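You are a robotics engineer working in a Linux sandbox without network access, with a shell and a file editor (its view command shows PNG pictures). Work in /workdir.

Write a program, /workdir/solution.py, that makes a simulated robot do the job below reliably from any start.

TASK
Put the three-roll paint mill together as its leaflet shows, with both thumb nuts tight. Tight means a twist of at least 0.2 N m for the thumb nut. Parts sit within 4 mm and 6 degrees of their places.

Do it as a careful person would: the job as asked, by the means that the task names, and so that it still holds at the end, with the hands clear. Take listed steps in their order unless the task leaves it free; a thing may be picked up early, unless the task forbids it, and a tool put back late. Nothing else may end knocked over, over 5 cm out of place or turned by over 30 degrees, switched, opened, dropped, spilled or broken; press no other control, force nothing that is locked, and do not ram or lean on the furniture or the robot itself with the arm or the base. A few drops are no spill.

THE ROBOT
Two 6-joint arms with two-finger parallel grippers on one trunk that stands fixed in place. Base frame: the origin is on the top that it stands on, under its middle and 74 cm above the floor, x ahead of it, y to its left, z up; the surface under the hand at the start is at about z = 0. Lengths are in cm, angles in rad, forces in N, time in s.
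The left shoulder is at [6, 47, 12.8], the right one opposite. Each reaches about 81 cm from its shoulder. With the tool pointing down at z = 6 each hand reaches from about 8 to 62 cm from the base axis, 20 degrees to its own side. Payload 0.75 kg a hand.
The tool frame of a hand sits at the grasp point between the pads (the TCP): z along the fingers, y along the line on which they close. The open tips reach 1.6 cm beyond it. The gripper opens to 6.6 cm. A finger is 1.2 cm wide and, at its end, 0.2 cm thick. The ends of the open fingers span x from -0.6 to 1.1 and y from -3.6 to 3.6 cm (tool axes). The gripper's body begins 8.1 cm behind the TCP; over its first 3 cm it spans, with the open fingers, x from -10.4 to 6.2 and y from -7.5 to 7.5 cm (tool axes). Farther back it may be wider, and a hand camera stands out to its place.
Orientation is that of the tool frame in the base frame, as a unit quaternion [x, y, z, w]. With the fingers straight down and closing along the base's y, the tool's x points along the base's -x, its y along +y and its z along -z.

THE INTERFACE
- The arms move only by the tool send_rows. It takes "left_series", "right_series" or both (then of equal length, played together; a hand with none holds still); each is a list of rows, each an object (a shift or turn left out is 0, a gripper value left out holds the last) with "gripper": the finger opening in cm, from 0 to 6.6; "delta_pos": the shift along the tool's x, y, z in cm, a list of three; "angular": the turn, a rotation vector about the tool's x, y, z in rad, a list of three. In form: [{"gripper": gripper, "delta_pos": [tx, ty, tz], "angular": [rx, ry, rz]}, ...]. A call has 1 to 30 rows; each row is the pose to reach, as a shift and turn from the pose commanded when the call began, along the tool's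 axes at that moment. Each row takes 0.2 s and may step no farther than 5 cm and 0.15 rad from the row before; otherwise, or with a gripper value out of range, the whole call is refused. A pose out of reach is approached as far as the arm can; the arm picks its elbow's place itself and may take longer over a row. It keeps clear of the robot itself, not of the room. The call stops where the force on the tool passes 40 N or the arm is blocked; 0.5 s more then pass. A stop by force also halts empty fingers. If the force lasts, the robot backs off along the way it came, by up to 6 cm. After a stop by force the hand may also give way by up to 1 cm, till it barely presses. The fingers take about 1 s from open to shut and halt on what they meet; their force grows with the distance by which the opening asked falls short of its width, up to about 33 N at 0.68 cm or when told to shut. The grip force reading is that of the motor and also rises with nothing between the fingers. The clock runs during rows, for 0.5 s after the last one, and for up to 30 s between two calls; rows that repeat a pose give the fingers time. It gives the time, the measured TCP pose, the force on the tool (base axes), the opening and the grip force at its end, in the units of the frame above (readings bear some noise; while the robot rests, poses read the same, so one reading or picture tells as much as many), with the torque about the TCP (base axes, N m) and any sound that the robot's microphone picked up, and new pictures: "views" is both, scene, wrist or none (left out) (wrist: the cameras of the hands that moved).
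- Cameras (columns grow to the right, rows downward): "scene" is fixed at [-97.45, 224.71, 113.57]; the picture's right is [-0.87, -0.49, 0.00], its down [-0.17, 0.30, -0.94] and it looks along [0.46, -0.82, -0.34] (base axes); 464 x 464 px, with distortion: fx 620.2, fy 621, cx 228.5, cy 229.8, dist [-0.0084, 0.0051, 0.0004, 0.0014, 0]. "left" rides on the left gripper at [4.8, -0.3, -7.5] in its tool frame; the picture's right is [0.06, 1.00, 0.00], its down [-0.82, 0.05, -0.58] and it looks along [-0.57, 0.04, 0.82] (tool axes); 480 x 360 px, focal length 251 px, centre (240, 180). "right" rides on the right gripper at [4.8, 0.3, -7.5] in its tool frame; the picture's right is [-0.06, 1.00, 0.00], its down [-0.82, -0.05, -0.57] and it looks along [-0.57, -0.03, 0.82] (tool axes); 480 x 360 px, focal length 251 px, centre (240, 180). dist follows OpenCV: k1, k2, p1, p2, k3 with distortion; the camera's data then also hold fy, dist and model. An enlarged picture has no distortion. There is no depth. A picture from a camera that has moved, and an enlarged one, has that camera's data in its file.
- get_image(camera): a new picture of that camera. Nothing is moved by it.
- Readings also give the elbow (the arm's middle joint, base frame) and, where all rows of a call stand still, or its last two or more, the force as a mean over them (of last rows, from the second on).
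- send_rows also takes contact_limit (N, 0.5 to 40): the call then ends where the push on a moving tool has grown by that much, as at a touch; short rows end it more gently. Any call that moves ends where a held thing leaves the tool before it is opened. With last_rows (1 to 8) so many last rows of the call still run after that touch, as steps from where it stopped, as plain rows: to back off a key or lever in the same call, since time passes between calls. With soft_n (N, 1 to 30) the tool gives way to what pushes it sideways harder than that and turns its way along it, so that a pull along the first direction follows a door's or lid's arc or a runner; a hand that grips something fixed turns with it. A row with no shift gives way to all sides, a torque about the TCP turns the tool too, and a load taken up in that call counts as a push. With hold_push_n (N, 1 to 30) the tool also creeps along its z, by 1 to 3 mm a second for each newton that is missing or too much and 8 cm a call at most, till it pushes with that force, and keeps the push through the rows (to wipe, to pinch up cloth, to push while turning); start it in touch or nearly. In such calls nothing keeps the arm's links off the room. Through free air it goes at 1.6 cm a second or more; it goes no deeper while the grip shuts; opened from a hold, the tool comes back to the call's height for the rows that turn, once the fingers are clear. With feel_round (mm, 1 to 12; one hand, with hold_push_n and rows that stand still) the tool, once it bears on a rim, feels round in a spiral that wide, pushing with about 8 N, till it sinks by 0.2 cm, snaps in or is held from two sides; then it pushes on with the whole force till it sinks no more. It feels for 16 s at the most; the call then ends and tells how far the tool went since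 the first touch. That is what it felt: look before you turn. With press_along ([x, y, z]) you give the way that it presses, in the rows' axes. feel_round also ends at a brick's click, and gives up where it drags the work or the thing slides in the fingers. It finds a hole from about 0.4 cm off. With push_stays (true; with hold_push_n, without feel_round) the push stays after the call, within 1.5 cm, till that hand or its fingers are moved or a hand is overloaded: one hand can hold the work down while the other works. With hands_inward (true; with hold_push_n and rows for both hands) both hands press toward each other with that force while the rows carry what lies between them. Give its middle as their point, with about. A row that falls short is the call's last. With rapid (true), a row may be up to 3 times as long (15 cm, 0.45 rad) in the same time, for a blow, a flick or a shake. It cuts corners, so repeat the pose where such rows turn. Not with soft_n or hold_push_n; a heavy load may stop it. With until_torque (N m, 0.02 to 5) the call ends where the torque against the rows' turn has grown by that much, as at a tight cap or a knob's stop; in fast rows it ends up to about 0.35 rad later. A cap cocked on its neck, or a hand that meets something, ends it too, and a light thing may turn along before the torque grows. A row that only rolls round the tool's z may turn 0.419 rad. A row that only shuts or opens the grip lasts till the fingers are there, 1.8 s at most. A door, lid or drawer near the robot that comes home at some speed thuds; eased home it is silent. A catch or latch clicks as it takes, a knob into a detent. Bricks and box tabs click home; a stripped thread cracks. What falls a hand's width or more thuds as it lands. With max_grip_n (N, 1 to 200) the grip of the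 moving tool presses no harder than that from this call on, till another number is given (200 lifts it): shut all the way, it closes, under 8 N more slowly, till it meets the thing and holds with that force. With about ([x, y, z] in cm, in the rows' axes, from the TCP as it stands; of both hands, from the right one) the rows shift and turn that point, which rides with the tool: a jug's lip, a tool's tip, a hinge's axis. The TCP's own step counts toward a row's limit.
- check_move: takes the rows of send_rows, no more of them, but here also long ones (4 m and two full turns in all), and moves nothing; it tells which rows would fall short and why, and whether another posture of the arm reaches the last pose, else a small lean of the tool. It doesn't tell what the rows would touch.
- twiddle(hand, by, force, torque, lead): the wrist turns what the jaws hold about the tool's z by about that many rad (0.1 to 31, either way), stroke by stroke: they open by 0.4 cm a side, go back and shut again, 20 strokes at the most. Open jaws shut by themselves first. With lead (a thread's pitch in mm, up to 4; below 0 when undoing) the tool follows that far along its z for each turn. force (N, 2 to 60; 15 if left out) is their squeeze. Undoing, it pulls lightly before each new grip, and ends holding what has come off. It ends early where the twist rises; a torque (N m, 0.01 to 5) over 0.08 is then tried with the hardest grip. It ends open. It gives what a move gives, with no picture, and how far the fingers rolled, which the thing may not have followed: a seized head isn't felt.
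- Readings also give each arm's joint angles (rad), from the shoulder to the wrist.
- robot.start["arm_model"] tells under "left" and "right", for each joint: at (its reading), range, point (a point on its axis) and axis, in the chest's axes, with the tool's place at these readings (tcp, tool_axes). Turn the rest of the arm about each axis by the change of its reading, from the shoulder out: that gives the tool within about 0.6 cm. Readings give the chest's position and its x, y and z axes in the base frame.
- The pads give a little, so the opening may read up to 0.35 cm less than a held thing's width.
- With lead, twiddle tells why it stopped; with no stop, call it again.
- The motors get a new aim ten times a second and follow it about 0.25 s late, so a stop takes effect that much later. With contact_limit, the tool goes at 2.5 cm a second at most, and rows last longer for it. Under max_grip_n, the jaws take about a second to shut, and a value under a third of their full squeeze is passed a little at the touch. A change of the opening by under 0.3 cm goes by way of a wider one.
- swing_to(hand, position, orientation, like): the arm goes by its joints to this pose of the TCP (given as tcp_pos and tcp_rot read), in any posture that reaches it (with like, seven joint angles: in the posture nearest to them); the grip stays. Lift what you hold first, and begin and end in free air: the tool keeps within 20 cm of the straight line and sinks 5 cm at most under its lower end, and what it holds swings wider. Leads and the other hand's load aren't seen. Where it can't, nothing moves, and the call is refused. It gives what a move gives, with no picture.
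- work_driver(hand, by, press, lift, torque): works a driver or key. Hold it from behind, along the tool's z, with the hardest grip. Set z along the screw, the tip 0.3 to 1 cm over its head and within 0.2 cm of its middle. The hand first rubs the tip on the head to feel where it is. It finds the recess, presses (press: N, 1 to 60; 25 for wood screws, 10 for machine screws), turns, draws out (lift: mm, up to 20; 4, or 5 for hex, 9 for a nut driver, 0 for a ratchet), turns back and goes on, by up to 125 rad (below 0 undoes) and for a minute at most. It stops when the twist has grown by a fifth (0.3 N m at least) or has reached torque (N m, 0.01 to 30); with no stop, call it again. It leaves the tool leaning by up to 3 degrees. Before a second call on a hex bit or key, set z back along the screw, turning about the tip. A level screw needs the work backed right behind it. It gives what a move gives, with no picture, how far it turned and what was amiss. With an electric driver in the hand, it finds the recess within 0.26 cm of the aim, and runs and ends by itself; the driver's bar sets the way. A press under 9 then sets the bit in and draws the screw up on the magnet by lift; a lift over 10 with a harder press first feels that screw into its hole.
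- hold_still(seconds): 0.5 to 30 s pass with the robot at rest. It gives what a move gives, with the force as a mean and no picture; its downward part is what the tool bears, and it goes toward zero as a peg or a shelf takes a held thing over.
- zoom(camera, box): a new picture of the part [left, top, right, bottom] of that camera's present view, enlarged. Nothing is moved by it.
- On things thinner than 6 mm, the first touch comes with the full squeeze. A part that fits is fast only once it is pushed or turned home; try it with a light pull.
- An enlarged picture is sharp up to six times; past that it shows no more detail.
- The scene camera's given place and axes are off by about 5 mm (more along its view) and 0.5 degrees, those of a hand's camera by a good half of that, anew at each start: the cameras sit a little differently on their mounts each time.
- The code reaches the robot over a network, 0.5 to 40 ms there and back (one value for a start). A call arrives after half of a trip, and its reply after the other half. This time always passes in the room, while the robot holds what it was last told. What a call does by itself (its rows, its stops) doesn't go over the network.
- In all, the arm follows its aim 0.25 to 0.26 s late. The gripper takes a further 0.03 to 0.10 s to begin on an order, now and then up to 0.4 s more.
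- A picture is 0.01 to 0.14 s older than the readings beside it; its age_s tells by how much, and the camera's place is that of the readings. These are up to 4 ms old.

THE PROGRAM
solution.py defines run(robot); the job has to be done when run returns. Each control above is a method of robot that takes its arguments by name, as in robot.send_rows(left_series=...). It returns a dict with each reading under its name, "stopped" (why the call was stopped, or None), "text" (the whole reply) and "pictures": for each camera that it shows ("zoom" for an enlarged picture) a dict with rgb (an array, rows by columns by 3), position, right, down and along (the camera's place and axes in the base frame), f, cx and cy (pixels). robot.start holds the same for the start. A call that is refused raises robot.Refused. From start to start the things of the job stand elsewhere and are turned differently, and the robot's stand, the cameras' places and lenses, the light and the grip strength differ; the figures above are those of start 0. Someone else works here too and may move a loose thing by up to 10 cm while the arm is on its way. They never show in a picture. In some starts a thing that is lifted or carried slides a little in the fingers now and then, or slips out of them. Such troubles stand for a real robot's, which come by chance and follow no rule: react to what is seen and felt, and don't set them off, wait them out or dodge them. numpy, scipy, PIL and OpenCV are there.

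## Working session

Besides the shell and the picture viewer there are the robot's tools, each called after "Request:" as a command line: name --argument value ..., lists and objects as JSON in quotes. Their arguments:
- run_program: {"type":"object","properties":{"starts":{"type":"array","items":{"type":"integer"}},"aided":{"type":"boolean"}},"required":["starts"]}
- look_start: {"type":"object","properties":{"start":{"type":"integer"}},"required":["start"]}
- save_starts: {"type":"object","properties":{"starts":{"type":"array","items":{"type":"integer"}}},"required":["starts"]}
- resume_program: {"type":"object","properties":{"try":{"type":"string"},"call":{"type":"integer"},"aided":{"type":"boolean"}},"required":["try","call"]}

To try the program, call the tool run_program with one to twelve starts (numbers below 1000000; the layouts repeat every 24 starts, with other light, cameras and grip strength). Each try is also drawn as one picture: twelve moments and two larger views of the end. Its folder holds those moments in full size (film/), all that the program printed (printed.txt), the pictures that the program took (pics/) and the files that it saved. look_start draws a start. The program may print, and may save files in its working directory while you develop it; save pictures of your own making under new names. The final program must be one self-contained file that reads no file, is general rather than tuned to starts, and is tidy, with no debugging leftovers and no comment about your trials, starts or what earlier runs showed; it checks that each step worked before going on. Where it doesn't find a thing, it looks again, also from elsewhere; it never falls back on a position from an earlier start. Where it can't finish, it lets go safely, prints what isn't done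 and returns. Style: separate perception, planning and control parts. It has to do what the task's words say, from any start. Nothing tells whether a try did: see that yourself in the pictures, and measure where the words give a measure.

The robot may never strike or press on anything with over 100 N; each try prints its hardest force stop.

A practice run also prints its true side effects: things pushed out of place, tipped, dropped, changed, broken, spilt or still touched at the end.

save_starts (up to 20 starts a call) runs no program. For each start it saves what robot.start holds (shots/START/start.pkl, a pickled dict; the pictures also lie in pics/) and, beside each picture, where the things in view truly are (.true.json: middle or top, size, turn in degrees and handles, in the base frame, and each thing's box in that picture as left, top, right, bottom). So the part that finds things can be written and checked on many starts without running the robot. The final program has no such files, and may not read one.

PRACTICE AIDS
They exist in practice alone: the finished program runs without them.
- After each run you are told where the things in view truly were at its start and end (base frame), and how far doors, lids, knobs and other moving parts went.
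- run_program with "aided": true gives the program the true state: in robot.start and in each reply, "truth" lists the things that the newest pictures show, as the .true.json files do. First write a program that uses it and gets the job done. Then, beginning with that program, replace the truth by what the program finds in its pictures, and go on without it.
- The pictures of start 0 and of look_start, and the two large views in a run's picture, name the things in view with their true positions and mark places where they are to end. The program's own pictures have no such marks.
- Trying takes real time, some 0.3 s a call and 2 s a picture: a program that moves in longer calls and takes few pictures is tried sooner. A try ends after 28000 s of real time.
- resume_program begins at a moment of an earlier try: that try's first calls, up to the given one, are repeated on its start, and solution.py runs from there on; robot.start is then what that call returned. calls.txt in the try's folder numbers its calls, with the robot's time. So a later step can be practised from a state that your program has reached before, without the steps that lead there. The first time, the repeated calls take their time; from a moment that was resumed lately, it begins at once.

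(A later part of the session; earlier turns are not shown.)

```bash
cd /workdir && cat src/i_hands.py
```

```text
# ======================================================================================
# Control: taking parts and putting them in place
# ======================================================================================

SLIDE, FAR_SLIDE = spread((0.25, 0.05, 0.25), (1, 4, 1)), spread((0.7, 0.1, 0.7), (5, 6, 5))
PUSH = 0.55


def rubbing(inner, outer, turns=3):
    """Points of a flat spiral from one radius to another."""
    angles = np.arange(12 * turns) * np.pi / 6
    return np.linspace(inner, outer, len(angles))[:, None] * np.column_stack([np.cos(angles), np.sin(angles)])


class Handler(Cell):
    """Takes, carries and puts one part at a time, and checks each of these steps."""

    def joints_at(self, arm, *tools):
        """The joints for the first of these poses that is in reach and has room."""
        room = self.room(arm)
        for tool in tools:
            joints = arm.linkage.solve(tool, 0.03)
            if joints is not None and room(joints) > -0.3:
                return joints
        raise Trouble("the %s hand has no room there" % arm.hand)

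    def measure(self, arm, thing, doubt):
        """Fit a part near its place in a close look.  Returns its pose on the bench, or None."""
        shape, place = thing.kind.shape, self.world.place_of(thing)
        sight = arm.look(apply(place, shape.corners))
        camera, _, camera_doubt = self.calibration.expect(sight.camera)
        guess, others = inv(camera) @ place, sight.placed(self.world.scene([thing]))
        doubt = turned_about_centre(doubt, shape, place) + carry(camera_doubt, inv(guess))
        fit = seek_shape(shape, guess, doubt, sight.views, others)
        needed = np.interp(sight.agreement(shape, fit.place, others)[0], (-0.2, 0.6), (0.48, 0.25))
        return camera @ fit.place if fit.score > needed else None

    def follow_part(self, arm, thing, doubt):
        """Correct a loose part's place from the hand that is on its way to it."""
        place = self.measure(arm, thing, doubt)
        if place is None:
            raise Trouble("the %s does not show where it was" % thing.kind.name)
        thing.place = place

    def check_hold(self, arm):
        """Make sure that the part is still between the fingers."""
        if not arm.holds(arm.width):
            raise Trouble("the fingers read %.1f cm, which is not the %s" % (arm.opening, arm.held.kind.name))

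    def fit_held(self, arm, doubt, swung=False):
        """See how the part lies in the hand, where it may also have swung far.  doubt is given at the
        fingertips, in the tool's axes.  Returns the sight, and whether the part was made out in it."""
        self.check_hold(arm)
        sight, mount, shape = arm.look(), self.calibration.mount(arm.hand), arm.held.kind.shape
        tips, others = pose((FINGER_MIDDLE, 0, 1)), sight.placed(self.world.scene())

        def fit_at(pivot, doubt):
            in_hand = tips @ pose(rotation=rot(Y * pivot * DEG)) @ inv(tips) @ arm.in_hand
            return seek_shape(shape, inv(mount) @ in_hand, carry(doubt, inv(in_hand) @ tips), sight.views, others)

        fit = fit_at(0, doubt)
        if swung and fit.score < 0.45:
            slid = max((fit_at(pivot, FAR_SLIDE) for pivot in range(-48, 49, 12)), key=lambda fit: fit.score)
            fit = slid if slid.score > max(0.45, fit.score + 0.15) and slid.count > 0.6 * fit.count else fit
        if fit.score > 0.3:
            arm.in_hand = mount @ fit.place
        return sight, fit.score > 0.3

    def review(self, arm, doubt):
        """See anew where the held part and the frame are."""
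        sight, seen = self.fit_held(arm, doubt, swung=True)
        if not seen:
            raise Trouble("the %s does not show in the hand as it was taken" % arm.held.kind.name)
        self.fit_frame(arm, sight, 0.3)

    def take(self, thing, take):
        arm, grip = take.arm, take.grip
        self.park(arm.other)

        def tool(back=0.0):
            return thing.place @ grip.tool @ pose(-Z * back)

        self.world.tries.append((arm, tool()))
        thing.handled = True
        cramped = Room(self.world, arm, FULL_OPENING, without=[thing]).of_hand(tool(RETREAT)) < 1.0
        arm.grip(take.opening if cramped else FULL_OPENING)
        self.go(arm, self.joints_at(arm, tool(HOVER), tool(RETREAT)))
        self.follow_part(arm, thing, PATTERNS[thing.kind].doubt)
        arm.settle(tool(RETREAT), 0.2)
        self.follow_part(arm, thing, PATTERNS[thing.kind].doubt / 4)
        arm.settle(tool(RETREAT), 0.2, opening=take.opening)
        for back in (1.8, 0):
            arm.line(tool(back), stride=0.6, pressing=True)
            if gap(arm.tool, tool(back))[0] < 0.9 and arm.force < arm.HELD_BACK:
                arm.settle(tool(back), 0.15, 4)
            if (np.abs((inv(tool(back)) @ arm.tool)[:3, 3]) > (0.6, 0.6, 0.45)).any():
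                raise Trouble("the fingers met something on their way to the %s" % thing.kind.name)
        arm.grip(0)
        arm.held, arm.width, thing.held = thing, grip.width, True
        arm.in_hand = shifted(inv(grip.tool), (inv(arm.tool) @ tool())[:3, 3] * (1, 0, 1))
        self.check_hold(arm)
        self.lift(arm, take.way_out)
        self.calibration.loosen(arm.hand, 0.3 * DEG)
        self.fit_held(arm, spread((0.2, 0.07, 0.2), (1.5, 4, 1.5)), swung=True)

    def lift(self, arm, shifts):
        """Draw the held part out by some shifts.  If it does not come, it is let go where it is."""
        start = arm.tool
        try:
            for shift in shifts:
                arm.line(shifted(start, shift), stride=0.8)
        except Trouble:
            if gap(arm.tool, start)[0] < 1.0:
                self.let_go(arm)
            raise

    def let_go(self, arm):
        """Open the fingers a little, draw them back, and open them fully."""
        thing = arm.held
        thing.place, thing.held, arm.held = arm.tool @ arm.in_hand, False, None
        arm.grip(min(FULL_OPENING, arm.width + RELEASE))
        self.calibration.loosen(arm.hand, 0.3 * DEG)
        self.withdraw(arm)

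    def withdraw(self, arm):
        """Back an empty hand out along its fingers, till it has room to open."""
        room, wide = self.room(arm), Room(self.world, arm, FULL_OPENING, beside=arm.other.joints)
        for _ in range(6):
            back = arm.tool @ pose(-2 * Z)
            joints = arm.linkage.solve(back, 0.02)
            if wide.of_hand(arm.tool) > 2.0 or joints is None or room(joints) < min(-0.3, room(arm.joints) - 0.3):
                break
            arm.line(back)
        if wide.of_hand(arm.tool) < 0.3:
            self.park(arm)
        arm.grip(FULL_OPENING)

    def set_down(self, arm, place):
        """Put the held part on the bench."""
        def tool(height):
            return shifted(place, height * Z) @ inv(arm.in_hand)

        self.world.tries.append((arm, tool(0)))
        self.go(arm, self.joints_at(arm, tool(5), tool(3)))
        self.fit_held(arm, SLIDE, swung=True)
        arm.settle(tool(2), 0.3)
        self.lower(arm, place)
        self.let_go(arm)

    def lower(self, arm, place):
        """Lower the held part toward a pose, and on till it rests."""
        self.feel_in(arm, place, Z, -3, lambda height: 0)
        arm.line(arm.tool)

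    def slide(self, arm, place):
        """Slide the held part along its support."""
        arm.settle(shifted(place, SKIM * Z) @ inv(arm.in_hand), 0.15, 3, stride=0.6)
        arm.line(place @ inv(arm.in_hand))
        self.let_go(arm)

    def bring(self, arm, seat):
        """Carry the held part to the start of its way in, and see where the frame is on the way."""
        kind = arm.held.kind

        def tool(shift):
            return self.calibration.frame() @ shifted(seat, shift) @ inv(arm.in_hand)

        lookouts = kind.detour[:1] or [kind.way_in + height * Z for height in (8, 6, 4, 2, 1)]
        self.go(arm, self.joints_at(arm, *map(tool, lookouts)))
        self.review(arm, SLIDE)
        for shift in kind.detour[1:]:
            arm.line(tool(shift))
        arm.settle(tool(kind.way_in), 0.2)
        self.review(arm, SLIDE)

    def feel_in(self, arm, aim, way, short, rubs):
        """Push the held part lightly along -way till it is `short` of its aim.  Where it is held up,
        rub it round in widening circles, as often as `rubs` allows for the height that is left."""
        across = np.array([X, np.cross(way, X)]) if abs(way[2]) > 0.5 else np.array([Z, np.cross(way, Z)])

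        def offset():
            shift = (arm.tool @ arm.in_hand - aim)[:3, 3]
            return shift @ way, across @ shift

        height, spot, bias, stalls = offset()[0], np.zeros(2), np.zeros(2), 0
        while height > short + 0.1 and stalls <= rubs(height):
            sink = max(height - PUSH - 0.08 * stalls, short - (0.2 if short else PUSH))
            rub = rubbing(0.15 * stalls, 0.15 * stalls + 0.25) if stalls else []
            path = [shifted(aim, (spot + bias + shift) @ across + sink * way) @ inv(arm.in_hand) for shift in (*rub, 0)]
            arm.trace([between(arm.tool, path[0], 0.5)] + path, pressing=True)
            before, (height, aside) = height, offset()
            if np.linalg.norm(aside) > 1.1:
                return
            if stalls and before - height > 0.3 * PUSH:
                self.fit_held(arm, SLIDE / 4)
                (height, spot), bias, stalls = offset(), np.zeros(2), 0
            else:
                stalls += before - height < 0.2 * PUSH or stalls > 0
                bias = (bias + 0.6 * (spot - aside)).clip(-0.35 - 0.15 * stalls, 0.35 + 0.15 * stalls)

    def misfit(self, kind, place, seat):
        """How far a part is from a seat: along its way in, across it, and by what angle."""
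        local = inv(self.calibration.frame()) @ place
        shift, way = apply(local, kind.shape.centre) - apply(seat, kind.shape.centre), unit(kind.way_in)
        turn = rotvec((inv(seat) @ local)[:3, :3])
        return shift @ way, np.linalg.norm(np.cross(shift, way)), np.linalg.norm(turn * kind.matters)

    def push_home(self, arm, seat, short):
        """Push the held part to its seat, or so far in that it will fall the rest of the way."""
        kind = arm.held.kind
        if kind.way_in[2] == 0:
            short = -0.35  # its weight does not help it in, so it is pushed till it is felt to stop

        def rubs(height):
            return 0 if height < 0.3 else 1 if height < kind.fall + 0.4 else 3

        for _ in range(3):
            frame = self.calibration.frame()
            way, aim = frame[:3, :3] @ kind.way_in, frame @ seat
            arm.settle(shifted(aim, way) @ inv(arm.in_hand), 0.12)
            for _ in range(2):
                self.feel_in(arm, aim, unit(way), short, rubs)
                self.fit_held(arm, SLIDE / 4)
                left, across, angle = self.misfit(kind, arm.tool @ arm.in_hand, seat)
                if angle < 4 * DEG:
                    break
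                arm.line(shifted(aim, (left + 0.3) * unit(way)) @ inv(arm.in_hand))
            if left < kind.fall + 0.4 and across < 0.6 and angle < 6 * DEG:
                return
            arm.line(shifted(arm.tool, way - left * unit(way)), stride=0.8)
            arm.settle(shifted(aim, way) @ inv(arm.in_hand), 0.2)
            self.review(arm, SLIDE)
        raise Trouble("the %s does not go into its place" % kind.name)

    def is_in(self, kind, place, seat, above):
        left, across, angle = self.misfit(kind, place, seat)
        return -0.35 < left < 0.35 + above and across < 0.4 and angle < 5 * DEG + 0.1 * above

    def sits(self, thing, above=0.0):
        """Look whether a part that was let go is in its seat, or at most so far above it."""
        middle = apply(self.world.place_of(thing), thing.kind.shape.centre)
        arm = nearest(self.arms, middle)
        for spin in (0, 1.3, -1.3):
            if self.visit(arm, middle, 20, spin):
                self.fit_frame(arm, arm.look(), 0.3)
                place = self.measure(arm, thing, spread((0.3, 0.3, 0.3 + above / 2), 3))
                if place is not None:
                    thing.place = place
                    if self.is_in(thing.kind, place, thing.seat, above):
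                        return True
        return False
```

```bash
cd /workdir && cat src/j_job.py src/ia_nuts.py
```

```text
# ======================================================================================
# Control: the leaflet's steps
# ======================================================================================


class Job(Fitter):
    """Works through the leaflet, and takes a step up anew when it has gone wrong."""

    ATTEMPTS = 8

    def __init__(self, robot):
        super().__init__(robot)
        self.pending = [(kind, seat) for kind in LEAFLET_ORDER for seat in kind.seats]
        self.troubles = Trouble, robot.Refused, ValueError  # the last from a fit that has nothing to go by
        self.spins = itertools.cycle((1.2, -1.2, 0, 0.6, -0.6))  # so that each search has other views

    def prepare(self):
        sights = self.calibrate(self.right) + self.calibrate(self.left)
        self.survey(sights + self.scan())

    def pick_part(self, kind, seat):
        """The loose part of a kind that lies handiest; if none is known, the bench is searched again."""
        if not self.world.loose(kind):
            self.survey(self.scan(next(self.spins)), handled=True)
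        if not self.world.loose(kind):
            raise Trouble("no %s is to be seen" % kind.name)
        goal = (self.calibration.frame() @ seat)[:3, 3]
        return min(self.world.loose(kind), key=lambda thing: np.linalg.norm(thing.centre - goal))

    def relay(self, thing, seat):
        """Carry a loose part to a better place on the bench, or else slide it to where it can be lifted."""
        carried = plan_relay(self.world, self.arms, thing, seat)
        awkward = carried is None or carried.take.cost > AWKWARD
        slid = awkward and plan_slide(self.world, self.arms, thing, AWKWARD if carried else np.inf)
        transfer = slid or carried
        if transfer is None:
            raise Trouble("no hand can get at the %s" % thing.kind.name)
        self.take(thing, transfer.take)
        (self.slide if slid else self.set_down)(transfer.take.arm, transfer.place)

    def take_out(self, thing):
        """Move a loose part till a look shows that it is out of the frame."""
        for _ in range(4):
            self.locate(nearest(self.arms, thing.centre), thing)
            if not on_frame(self.world, thing):
                return
            self.relay(thing, thing.kind.seats[0])
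        raise Trouble("the %s does not come out of the frame" % thing.kind.name)

    def clear_frame(self):
        """Find all rolls, and take out what lies in the frame before they shut it in."""
        for kind in ROLLS:
            self.pick_part(kind, kind.seats[0])
        for thing in self.world.loose():
            if on_frame(self.world, thing) or thing.handled and thing.kind in ROLLS:
                self.take_out(thing)

    def mount(self, kind, seat):
        """Bring a part of a kind to a seat, and let go of it there."""
        thing = self.pick_part(kind, seat)
        for _ in range(5):
            self.locate(nearest(self.arms, thing.centre), thing)
            if self.is_in(kind, thing.place, seat, NUT_RUN * (kind is NUT)):
                thing.seat = seat
                return thing
            transfer = plan_transfer(self.world, self.arms, thing, seat)
            if transfer:
                break
            self.relay(thing, seat)
        else:
            raise Trouble("no hand can bring the %s to its place" % kind.name)
        arm = transfer.take.arm
        self.take(thing, transfer.take)
        self.world.tries.append((arm, self.calibration.frame() @ transfer.seat @ transfer.take.grip.tool))
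        self.bring(arm, transfer.seat)
        if kind is NUT:
            self.start_nut(arm, transfer.seat)
        else:
            self.push_home(arm, transfer.seat, transfer.short)
        thing.seat = transfer.seat
        self.let_go(arm)
        return thing

    def fill(self, kind, seat):
        """One step of the leaflet: mount a part, tighten it if it is a nut, and see that it sits."""
        thing = self.world.seated_at(seat) or self.mount(kind, seat)
        if not self.sits(thing, NUT_RUN * (kind is NUT)):
            thing.seat = None
            raise Trouble("the %s does not sit in its place" % kind.name)
        if kind is NUT:
            self.tighten(seat)
            if not self.sits(thing):
                raise Trouble("the thumb nut has not run down to its comb")

    def put_aside(self, arm):
        """Lift the held part out of wherever it is, and set it down on the bench."""
        thing, grip = arm.held, Grip(inv(arm.in_hand), arm.width)
        thing.place = arm.tool @ arm.in_hand
        if self.room(arm)(arm.joints) < 1.0:
            self.lift(arm, plan_way_out(self.world, arm, thing, grip) or [3 * Z])
        slants = [slant(thing.kind.rest_for(grip, rank) @ grip.tool) for rank in range(len(thing.kind.rests))]
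        rank = np.argmin(np.maximum(slants, 0.9 + EASE))
        transfer = plan_set_down(self.world, self.arms, thing, thing.kind.seats[0], [Take(arm, grip, 0, [], 0)], rank)
        if transfer is None:
            raise Trouble("there is no place to put the %s down" % thing.kind.name)
        self.set_down(arm, transfer.place)

    def note_loss(self, arm):
        """A part has slipped out: it is taken to lie under the hand, till a look shows where."""
        thing, place = arm.held, arm.tool @ arm.in_hand
        self.let_go(arm)
        if not on_frame(self.world, thing):
            thing.place = shifted(place, -Z * apply(place, thing.kind.points)[:, 2].min())

    def recover(self):
        """After a trouble: put down what is held, and free the hands."""
        for arm in self.arms:
            if arm.held is None:
                self.withdraw(arm)
            elif arm.holds(arm.width):
                self.put_aside(arm)
            else:
                self.note_loss(arm)

    def persist(self, step, *arguments):
        """Do a step, and after a trouble do it anew."""
        for attempt in range(self.ATTEMPTS):
            try:
                if attempt:
                    self.recover()
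                return step(*arguments)
            except self.troubles as trouble:
                print("Trouble:", trouble)
        raise Trouble("a step has failed %d times" % self.ATTEMPTS)

    def assemble(self):
        self.persist(self.prepare)
        self.persist(self.clear_frame)
        while self.pending:
            self.persist(self.fill, *self.pending[0])
            print("In place:", self.pending.pop(0)[0].name)
        for kind in (HOPPER, CHUTE):  # these only rest on their pins, so they get a last look
            self.pending = [(kind, kind.seats[0])]
            self.persist(self.fill, *self.pending[0])
        self.pending = []

    def wind_up(self):
        """Free the hands and park them.  A part that can't be put aside is lowered till it rests."""
        regardless = contextlib.suppress(*self.troubles)
        with regardless:
            self.recover()
        for arm in self.arms:
            if arm.held:
                with regardless:
                    self.lower(arm, shifted(arm.tool @ arm.in_hand, -arm.tool[2, 3] * Z))
                with regardless:
                    self.let_go(arm)
            with regardless:
                self.persist(self.park, arm)


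def run(robot):
    job = Job(robot)
    try:
        job.assemble()
    except Exception as trouble:  # whatever it is, the hands have to let go safely
        print("Giving up:", trouble)
    job.wind_up()
    missing = [kind.name for kind, _ in job.pending]
    print("Not done: " + ", ".join(missing) if missing else "The mill is put together and both nuts are tight.")
# ======================================================================================
# Control: the thumb nuts
# ======================================================================================

SWING = 2.62  # how far the wrist rolls to either side in a stroke
NUT_RUN = 0.9  # how far a nut runs down its stud
TIGHT, WRIST_FRICTION = 0.21, 0.07  # N m
ON_NUT = pose(rotation=DOWN) @ pose((-FINGER_MIDDLE, 0, -FINGERTIP))


class Fitter(Handler):
    """Also starts the nuts on their studs and tightens them."""

    def over_stud(self, seat, height, aside=(0, 0)):
        return self.calibration.frame() @ pose(seat[:3, 3] + (*aside, height))

    def stroke(self, arm, axis, hold, roll, **options):
        """Turn the hand, which is at `hold` in these axes, about their z till the wrist has this roll."""
        angles = np.linspace(arm.joints[5], roll, 2 + int(abs(roll - arm.joints[5]) / 0.12))[1:]
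        return arm.follow([plan_twist(arm.linkage, axis, hold, angle) for angle in angles], **options)

    def start_nut(self, arm, seat):
        """Press the held nut on its stud and turn it, till a light pull shows that the thread has taken."""
        for aside in [(0, 0), (0, 0.22), (0, -0.22), (0.22, 0), (-0.22, 0), (0, 0.42), (0, -0.42)]:
            self.stroke(arm, self.over_stud(seat, 2.2), inv(arm.in_hand), -SWING)
            self.review(arm, SLIDE / 4)
            hold = inv(arm.in_hand)
            arm.settle(arm.linkage.tool(plan_twist(arm.linkage, self.over_stud(seat, 1.4, aside), hold, -SWING)), 0.1)
            for height, roll in ((0.8, -SWING), (0.2, -SWING), (0.4, SWING)):
                self.stroke(arm, self.over_stud(seat, height, aside), hold, roll, pressing=True)
            low = arm.tool
            arm.line(shifted(low, 0.9 * Z), pressing=True)
            self.check_hold(arm)
            if arm.tool[2, 3] - low[2, 3] < 0.35:
                arm.line(low, pressing=True)
                return
        raise Trouble("the thumb nut does not take on its stud")

    def tighten(self, seat):
        """Run the nut on a stud down stroke by stroke, till it bears the twist asked for."""
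        arm = nearest(self.arms, self.over_stud(seat, 0)[:3, 3])
        self.park(arm.other)
        self.go(arm, plan_twist(arm.linkage, self.over_stud(seat, 5), ON_NUT, -SWING))
        self.fit_frame(arm, arm.look(), 0.3)
        start = arm.linkage.tool(plan_twist(arm.linkage, self.over_stud(seat, 0.8), ON_NUT, -SWING))
        arm.settle(shifted(start, 2.5 * Z), 0.2, opening=5.0)
        needed = itertools.chain([1.3 * TIGHT, 1.15 * TIGHT], itertools.repeat(TIGHT))  # a margin, if it can be had
        for _ in range(14):
            arm.settle(start, 0.2, 3)
            arm.grip(0)
            try:
                if not arm.holds(NUT_WIDTH):
                    raise Trouble("the fingers read %.1f cm, which is not the thumb nut" % arm.opening)
                ended = self.stroke(arm, self.over_stud(seat, 0.6), ON_NUT, SWING - 0.2,
                                    pressing=True, until_torque=0.15)
                tight = ended and self.tightness(arm) > next(needed)
            finally:
                arm.grip(5.0)
            if tight:
                self.withdraw(arm)
                return
            self.stroke(arm, self.over_stud(seat, 0.9), ON_NUT, -SWING)
        raise Trouble("the thumb nut does not get tight")

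    def tightness(self, arm):
        """Turn on in small steps, till the nut is well past tight or the fingers have slid from one of
        its flats to the next.  Returns the twist that it bore twice, less the wrist's friction."""
        twists = [0, 0]
        while twists[-2] < 1.5 * TIGHT and len(twists) < 18 and arm.joints[5] < SWING:
            arm.send([{"angular": [0, 0, 0.05]}] * 3)
            twists = sorted(twists + [arm.twist - WRIST_FRICTION])
        return twists[-2]
```

```bash
cd /workdir && cat src/fa_grasps.py src/e_kinematics.py
```

```text
# ======================================================================================
# Planning: how to take a part and where to put it
# ======================================================================================

HOVER, RETREAT, RELEASE, SKIM, EASE = 6.0, 3.5, 0.5, 0.5, 14 * DEG
AWKWARD = 4.0  # the cost of a take that leaves the fingers hardly any room


def nearest(arms, point):
    return min(arms, key=lambda arm: np.linalg.norm(arm.linkage.shoulder - point))


def line_room(room, start, end, count=4):
    """The least room on a straight move; far below zero where it is out of reach."""
    path = [room.linkage.solve(between(start, end, share), 0.06) for share in np.linspace(0, 1, count)]
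    return -9.0 if any(joints is None for joints in path) else min(map(room, path))


class Take:
    """How an arm takes a part: the grip, the opening on the way in, and the shifts that lead out."""

    def __init__(self, arm, grip, opening, way_out, cost):
        self.arm, self.grip, self.opening, self.way_out, self.cost = arm, grip, opening, way_out, cost


class Transfer:
    """A take, and where the part goes: to a seat, short of which it is let go if the fingers have
    no room there, or else to a place on the bench."""

    def __init__(self, take, seat=None, short=0.0, place=None):
        self.take, self.seat, self.short, self.place = take, seat, short, place


def ways_out(world, thing):
    """Ways to lift a part, the simplest first.  One that lies under something is first drawn aside."""
    pegs = [world.fixtures.get(POST), world.calibration.frame() @ CRANK.seats[0]]
    if thing.kind is CRANK and any(peg is not None and gap(thing.place, peg)[0] < 2.5 for peg in pegs):
        off = thing.place[:3, :3] @ CRANK.way_in
        return [[off, off + 5 * Z]]
    sides = [length * rot(Z * (heading(thing.place) + angle))[:, 0]
             for length in (1.5, 3, 4.5) for angle in np.arange(8) * np.pi / 4]
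    return ([[height * Z] for height in (5, 8, 11, 14)]
            + [[side + 0.3 * Z, side + height * Z] for side in sides for height in (5, 13)])


def plan_way_out(world, arm, thing, grip):
    tool = thing.place @ grip.tool
    room = Room(world, arm, grip.width, apply(inv(grip.tool), thing.kind.points), [thing])
    least = min(0, line_room(room, tool, tool, 1)) - 0.15
    for clear, way in itertools.product((1.2, 0.4), ways_out(world, thing)):
        poses = [tool] + [shifted(tool, shift) for shift in way]
        if line_room(room, poses[-1], poses[-1], 1) > clear + grip.droop and all(
                line_room(room, a, b, 2 + int(gap(a, b)[0] / 0.8)) > least for a, b in itertools.pairwise(poses)):
            return way
    return None


def plan_take(world, arm, thing, grip, lifting=True):
    """How an arm can take a part with a grip, or None.  A lack of room adds to the cost."""
    tool = thing.place @ grip.tool
    shut = line_room(Room(world, arm, grip.width, without=[thing]), tool, tool, 1)
    choices = []
    for spare in (spare for spare in (2.0, 1.4, 0.9) if spare <= grip.spare and shut > -0.1):
        opening = min(FULL_OPENING, grip.width + spare)
        least = min(shut, line_room(Room(world, arm, opening, without=[thing]), tool, tool @ pose(-Z * HOVER), 6))
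        if least > -0.1:
            choices.append((2 * max(0, 0.5 - least) + 10 * max(0, 0.05 - least) + 0.3 * (2.0 - spare), opening))
        if least >= min(shut, 0.5):
            break
    way_out = choices and (plan_way_out(world, arm, thing, grip) if lifting else [SKIM * Z])
    if not way_out:
        return None
    cost, opening = min(choices)
    cost += max(0, -line_room(Room(world, arm, opening, without=[thing], berth=1.2), tool, tool @ pose(-Z * HOVER), 3))
    return Take(arm, grip, opening, way_out, cost + 0.3 * (len(way_out) - 1) + world.tried(arm, tool))


def plan_put(world, arm, thing, grip, seat):
    """How far short of a seat the part has to be let go; None if the hand can't put it there."""
    frame, kind = world.calibration.frame(), thing.kind
    tool, way = frame @ seat @ grip.tool, frame[:3, :3] @ kind.way_in
    room = Room(world, arm, grip.width + RELEASE, without=[thing])
    for short in np.arange(0, kind.fall + 0.01, 0.1):
        end = shifted(tool, short * unit(way))
        if line_room(room, end, end, 1) > -0.05:
            least = min(line_room(room, end, shifted(tool, way + 1.5 * Z), 5),
                        line_room(room, end, end @ pose(-Z * RETREAT)))
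            return short if least > -0.05 else None
    return None


def plan_transfer(world, arms, thing, seat, limit=np.inf):
    """The cheapest way for one hand to take a part and put it in a seat, or None."""
    kind, choices = thing.kind, []
    for arm, grip in itertools.product(arms, kind.grips):
        take = thing.place @ grip.tool
        if grip.use == MOUNTS and slant(take) < 1.0 and arm.linkage.solve(take, 0.06) is not None:
            for turn in kind.turns:
                put = world.calibration.frame() @ seat @ turn @ grip.tool
                joints = arm.linkage.solve(put, 0.06)
                if joints is not None:
                    strain = 0.05 * abs(joints[5]) + 2 * max(0, 0.9 - joints[2]) + 0.5 * world.tried(arm, put)
                    choices.append((grip.cost + slant(take) + slant(put) + strain, arm, grip, seat @ turn))
    best, takes = None, {}
    for cost, arm, grip, turned in sorted(choices, key=lambda choice: choice[0]):
        if cost >= limit:
            break
        if (arm, grip) not in takes:
            takes[arm, grip] = plan_take(world, arm, thing, grip)
        take = takes[arm, grip]
        short = plan_put(world, arm, thing, grip, turned) if take and cost + take.cost < limit else None
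        if short is not None and cost + take.cost + 0.5 * short < limit:
            best, limit = Transfer(take, turned, short), cost + take.cost + 0.5 * short
    return best


def free_places(world, thing, rest, arms):
    """Poses in which a part can lie on the bench in a rest, the handiest for these arms and roomiest first."""
    frame = world.calibration.frame()
    cells = np.stack(np.meshgrid(np.arange(-4, 72), np.arange(-70, 44), [1.5], indexing="ij"), -1).reshape(76, 114, 3)
    points = cells.reshape(-1, 3)
    reserved = [(kind.shape, shifted(frame @ kind.seats[0], -2 * Z)) for kind in (CHUTE, CRANK)]
    others = [other.distance(apply(inv(place), points), 5) for other, place in world.obstacles([thing]) + reserved]
    free = np.min([points[:, 0] - 2, world.clutter.distance(points) - 1.5, *others], axis=0).reshape(cells.shape[:2])
    spots = cells[12:-12:2, 12:-12:2].reshape(-1, 3) * [1, 1, 0]
    stretch = np.abs(cdist(spots[:, :2], [arm.linkage.shoulder[:2] for arm in arms]) - 36).max(1)
    choices = []
    for turn in turns_about(Z, range(0, 360, 30)):
        lying = resting(thing.kind.shape, (turn @ rest)[:3, :3])
        index = np.round(spots[:, None] + apply(lying, thing.kind.points) - cells[0, 0]).astype(int)
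        room = free[index[..., 0], index[..., 1]].min(1)
        costs = np.maximum(stretch, 12) - 3 * np.minimum(room, 4)
        choices += [(costs[k], shifted(lying, spots[k])) for k in np.flatnonzero(room > 1.5)]
    return [place for _, place in sorted(choices, key=lambda choice: choice[0])]


def eased(kind, place, grip):
    """A resting pose, tipped a little if the tool is then more upright.  The part falls back by itself."""
    tool = place @ grip.tool
    tip = rot(unit(np.cross(tool[:3, 2], -Z)) * np.clip(slant(tool) - 0.65, 0, EASE))
    tipped = pose(place[:3, 3], tip @ place[:3, :3])
    return shifted(tipped, -Z * apply(tipped, kind.shape.corners)[:, 2].min())


def grips_for(kind, rank):
    """The grips with which a part can be put down in a rest of this rank."""
    return [grip for grip in kind.grips if grip.use >= LIFTS and slant(kind.rest_for(grip, rank) @ grip.tool) < 1.1]


def plan_set_down(world, arms, thing, seat, takes, rank):
    """A place on the bench to which one of these takes can bring a part, in a rest of this rank, and
    from which it can be mounted or turned further."""
    kind, before = thing.kind, thing.place
    mounter = nearest(arms, (world.calibration.frame() @ seat)[:3, 3])
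    onward_grips, choices = grips_for(kind, rank - 1) if rank else [], []
    for take in takes[:4]:
        room, count = Room(world, take.arm, take.grip.width + RELEASE, without=[thing], berth=1.5), len(choices)
        places = free_places(world, thing, kind.rest_for(take.grip, rank), [take.arm, mounter])
        for order, place in enumerate(places[:1500]):
            tool = eased(kind, place, take.grip) @ take.grip.tool
            if len(choices) < count + 10 and slant(tool) < 0.9 and not world.tried(take.arm, tool) and all(
                    line_room(room, tool, shifted(tool, HOVER * way)) > 0 for way in (Z, -tool[:3, 2])):
                choices.append((take.cost + order / 200 + 0.1 * (len(choices) - count), take, place))
    try:
        for tried, (_, take, thing.place) in enumerate(sorted(choices, key=lambda choice: choice[0])[:25]):
            limit = 1.8 + 0.2 * tried
            if (any(onward.cost < limit for onward in handy_takes(world, arms, thing, onward_grips)) if rank
                    else plan_transfer(world, arms, thing, seat, limit)):
                return Transfer(take, place=eased(kind, thing.place, take.grip))
    finally:
        thing.place = before
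    return None


def handy_takes(world, arms, thing, grips, lifting=True):
    """The best few takes of a part with these grips."""
    choices = [(grip.cost + slant(thing.place @ grip.tool), arm, grip) for arm in arms for grip in grips
               if slant(thing.place @ grip.tool) < 1.0 and arm.linkage.solve(thing.place @ grip.tool, 0.06) is not None]
    takes = []
    for cost, arm, grip in sorted(choices, key=lambda choice: choice[0]):
        take = len(takes) < 8 and plan_take(world, arm, thing, grip, lifting)
        if take:
            take.cost += cost
            takes.append(take)
    takes.sort(key=lambda take: take.cost)
    return [take for take in takes if take.cost < takes[0].cost + 0.8]


def plan_relay(world, arms, thing, seat):
    """How to carry a part to a better place on the bench, turning it up if it has fallen over, or None."""
    for rank in range(thing.kind.rank(thing.place) + 1):
        takes = handy_takes(world, arms, thing, grips_for(thing.kind, rank))
        transfer = takes and plan_set_down(world, arms, thing, seat, takes, rank)
        if transfer:
            return transfer
    return None


def longest_slide(room, thing, take, way, yaw):
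    """Where a part lies when it is slid one way as far as there is room, 5 cm at most, and turned; or None."""
    middle = pose(thing.centre)
    turned = middle @ pose(rotation=rot(Z * yaw)) @ inv(middle) @ thing.place
    start = shifted(thing.place, SKIM * Z) @ take.grip.tool
    least = min(0.1, room.of_hand(start) - 0.1)
    for length in np.arange(5, 0.3, -0.15):
        place = shifted(turned, length * way)
        end = shifted(place, SKIM * Z) @ take.grip.tool
        if room.of_hand(end) > 0.1 and all(room.of_hand(between(start, end, k / 6)) > least for k in range(1, 6)):
            return place if line_room(room, start, end) > least - 0.1 else None
    return None


def plan_slide(world, arms, thing, limit):
    """How to slide a part a little way, to where it can be lifted at less than this cost, or None."""
    takes, before = handy_takes(world, arms, thing, thing.kind.grips, False), thing.place
    rooms = [Room(world, take.arm, take.opening, apply(inv(take.grip.tool), thing.kind.points), [thing])
             for take in takes]
    best, lifts = None, grips_for(thing.kind, thing.kind.rank(before))
    for yaw, way in itertools.product(LEANS, turns_about(Z, range(0, 360, 30))):
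        places = ((take, longest_slide(room, thing, take, way[:3, 0], yaw)) for take, room in zip(takes, rooms))
        take, place = next(((take, place) for take, place in places if place is not None), (None, None))
        if take and abs(yaw) + 1.5 < limit:
            thing.place = place
            cost = abs(yaw) + min([onward.cost for onward in handy_takes(world, arms, thing, lifts)], default=np.inf)
            thing.place = before
            if cost < limit:
                best, limit = Transfer(take, place=place), cost
    return best


def on_frame(world, thing):
    """Whether a loose part lies in the mill's frame, where the rolls would shut it in."""
    return (np.abs(apply(inv(world.calibration.frame()), thing.centre) - FRAME.centre)[:2] < FRAME.half[:2] - 1).all()


def plan_twist(linkage, axis, hold, roll):
    """The joints that have the tool at `hold` in these axes, turned about their z till the wrist has this roll."""
    angle = 0.0
    for _ in range(3):
        joints = linkage.solve(axis @ pose(rotation=rot(Z * angle)) @ hold, roll_free=True)
        if joints is None:
            raise Trouble("the stud is out of the arm's reach")
        angle += joints[5] - roll
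    return joints
# ======================================================================================
# Planning: the arm's kinematics and their calibration
# ======================================================================================

UPPER_ARM, FOREARM, HAND_LENGTH = np.array([5.955, 0, 30.0]), 30.0, 19.97


class Linkage:
    """One arm's six joints.  The angles are the robot's, with the left arm's signs turned round."""

    def __init__(self, start, hand):
        model = start["arm_model"][hand]
        self.shoulder = np.array(start["chest position"]) + np.array(model["point"][1]) @ start["chest axes"]
        side = 1 if hand == "right" else -1
        self.signs = np.array([side, 1, 1, side, 1, side])
        self.low, self.high = np.delete(np.array(model["range"]), 2, 0).T

    def chain(self, joints):
        """The corner of the upper arm, the elbow, the wrist and the tool's pose."""
        upper = rot(Z * joints[0]) @ rot(Y * joints[1])
        fore = upper @ rot(Y * joints[2])
        hand = fore @ rot(Z * joints[3]) @ rot(Y * joints[4]) @ rot(Z * joints[5])
        elbow = self.shoulder + upper @ UPPER_ARM
        wrist = elbow + FOREARM * fore[:, 2]
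        return elbow - UPPER_ARM[0] * upper[:, 0], elbow, wrist, pose(wrist + HAND_LENGTH * hand[:, 2], hand)

    def tool(self, joints):
        return self.chain(joints)[3]

    def solve(self, tool, margin=0.0, roll_free=False):
        """The joints for a pose, with the elbow up and the wrist bent down, or None."""
        wrist = tool[:3, 3] - HAND_LENGTH * tool[:3, 2] - self.shoulder
        upper, crook = np.linalg.norm(UPPER_ARM), np.arctan2(UPPER_ARM[0], UPPER_ARM[2])
        cosine = (wrist @ wrist - upper ** 2 - FOREARM ** 2) / (2 * upper * FOREARM)
        if abs(cosine) >= 1:
            return None
        bend, turn = np.arccos(cosine), np.arctan2(wrist[1], wrist[0])
        lift = (np.arctan2(np.hypot(wrist[0], wrist[1]), wrist[2]) - crook
                - np.arctan2(FOREARM * np.sin(bend), upper + FOREARM * cosine))
        rest = (rot(Z * turn) @ rot(Y * (lift + bend + crook))).T @ tool[:3, :3]
        joints = np.array([turn, lift, bend + crook, np.arctan2(rest[1, 2], rest[0, 2]),
                           np.arccos(np.clip(rest[2, 2], -1, 1)), np.arctan2(rest[2, 1], -rest[2, 0])])
        in_range = ((joints > self.low + margin) & (joints < self.high - margin))[:6 - roll_free].all()
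        well_posed = bend > 0.15 + 2 * margin and joints[4] > 0.2 + margin and abs(joints[3]) < 1.8 - margin
        return joints if in_range and well_posed else None


class Calibration:
    """A Kalman filter for what the readings miss: each arm's joint offsets and camera mount, and
    the place of the bolted frame, which is the landmark that they are learnt from."""

    OFFSET_SPREAD = np.array([1, 1, 1, 2.5, 2.5, 2.5]) * DEG
    DRIFT = 0.03 * DEG
    LOOK_NOISE = spread(0.03, 0.1)

    def __init__(self, start, hands):
        self.linkages = {hand: Linkage(start, hand) for hand in hands}
        self.first = {hand: 3 + 12 * k for k, hand in enumerate(hands)}
        self.mounts = {hand: inv(reading_pose(start, hand)) @ camera_pose(start["pictures"][hand]) for hand in hands}
        arm_spread = np.r_[self.OFFSET_SPREAD, 0.35, 0.35, 0.45, [0.3 * DEG] * 3]
        self.state = np.zeros(3 + 12 * len(hands))
        self.covariance = np.diag(np.r_[3, 3, 0.3, np.tile(arm_spread, len(hands))] ** 2)

    def offsets(self, hand):
        return self.state[self.first[hand]:][:6]

    def mount(self, hand, state=None):
        state = self.state if state is None else state
        return self.mounts[hand] @ to_pose(state[self.first[hand] + 6:][:6])

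    def camera(self, hand, reading, state=None):
        state = self.state if state is None else state
        return self.linkages[hand].tool(reading + state[self.first[hand]:][:6]) @ self.mount(hand, state)

    def frame(self, state=None):
        x, y, yaw = (self.state if state is None else state)[:3]
        return pose((x, y, 0), rot(Z * yaw))

    def place_frame(self, frame):
        self.state[:3] = frame[0, 3], frame[1, 3], heading(frame)

    def loosen(self, hand, amount):
        """Allow for a change of the offsets, as a new load or posture brings it."""
        index = self.first[hand] + np.arange(6)
        self.covariance[index, index] += np.square(amount)

    def expect(self, sighting):
        """A pose that depends on the state, its derivative and its covariance."""
        middle = sighting(self.state)
        slope = np.column_stack([to_step(inv(middle) @ sighting(self.state + 1e-5 * unit_step)) / 1e-5
                                 for unit_step in np.eye(len(self.state))])
        return middle, slope, slope @ self.covariance @ slope.T + carry(self.LOOK_NOISE, inv(middle))

    def learn(self, sighting, fit):
        """Take in a fit of such a pose that had the expected one as its prior."""
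        prior = self.state.copy()
        for _ in range(3):
            middle, slope, doubt = self.expect(sighting)
            gain = self.covariance @ slope.T @ np.linalg.inv(doubt)
            self.state = prior + gain @ (to_step(inv(middle) @ fit.place) + slope @ (self.state - prior))
        values, vectors = np.linalg.eigh(self.covariance - gain @ (doubt - fit.covariance) @ gain.T)
        self.covariance = vectors * np.maximum(values, 1e-10) @ vectors.T


def reading_pose(reply, hand):
    return pose(reply[hand + "_tcp_pos"], Rotation.from_quat(reply[hand + "_tcp_rot"]).as_matrix())
```

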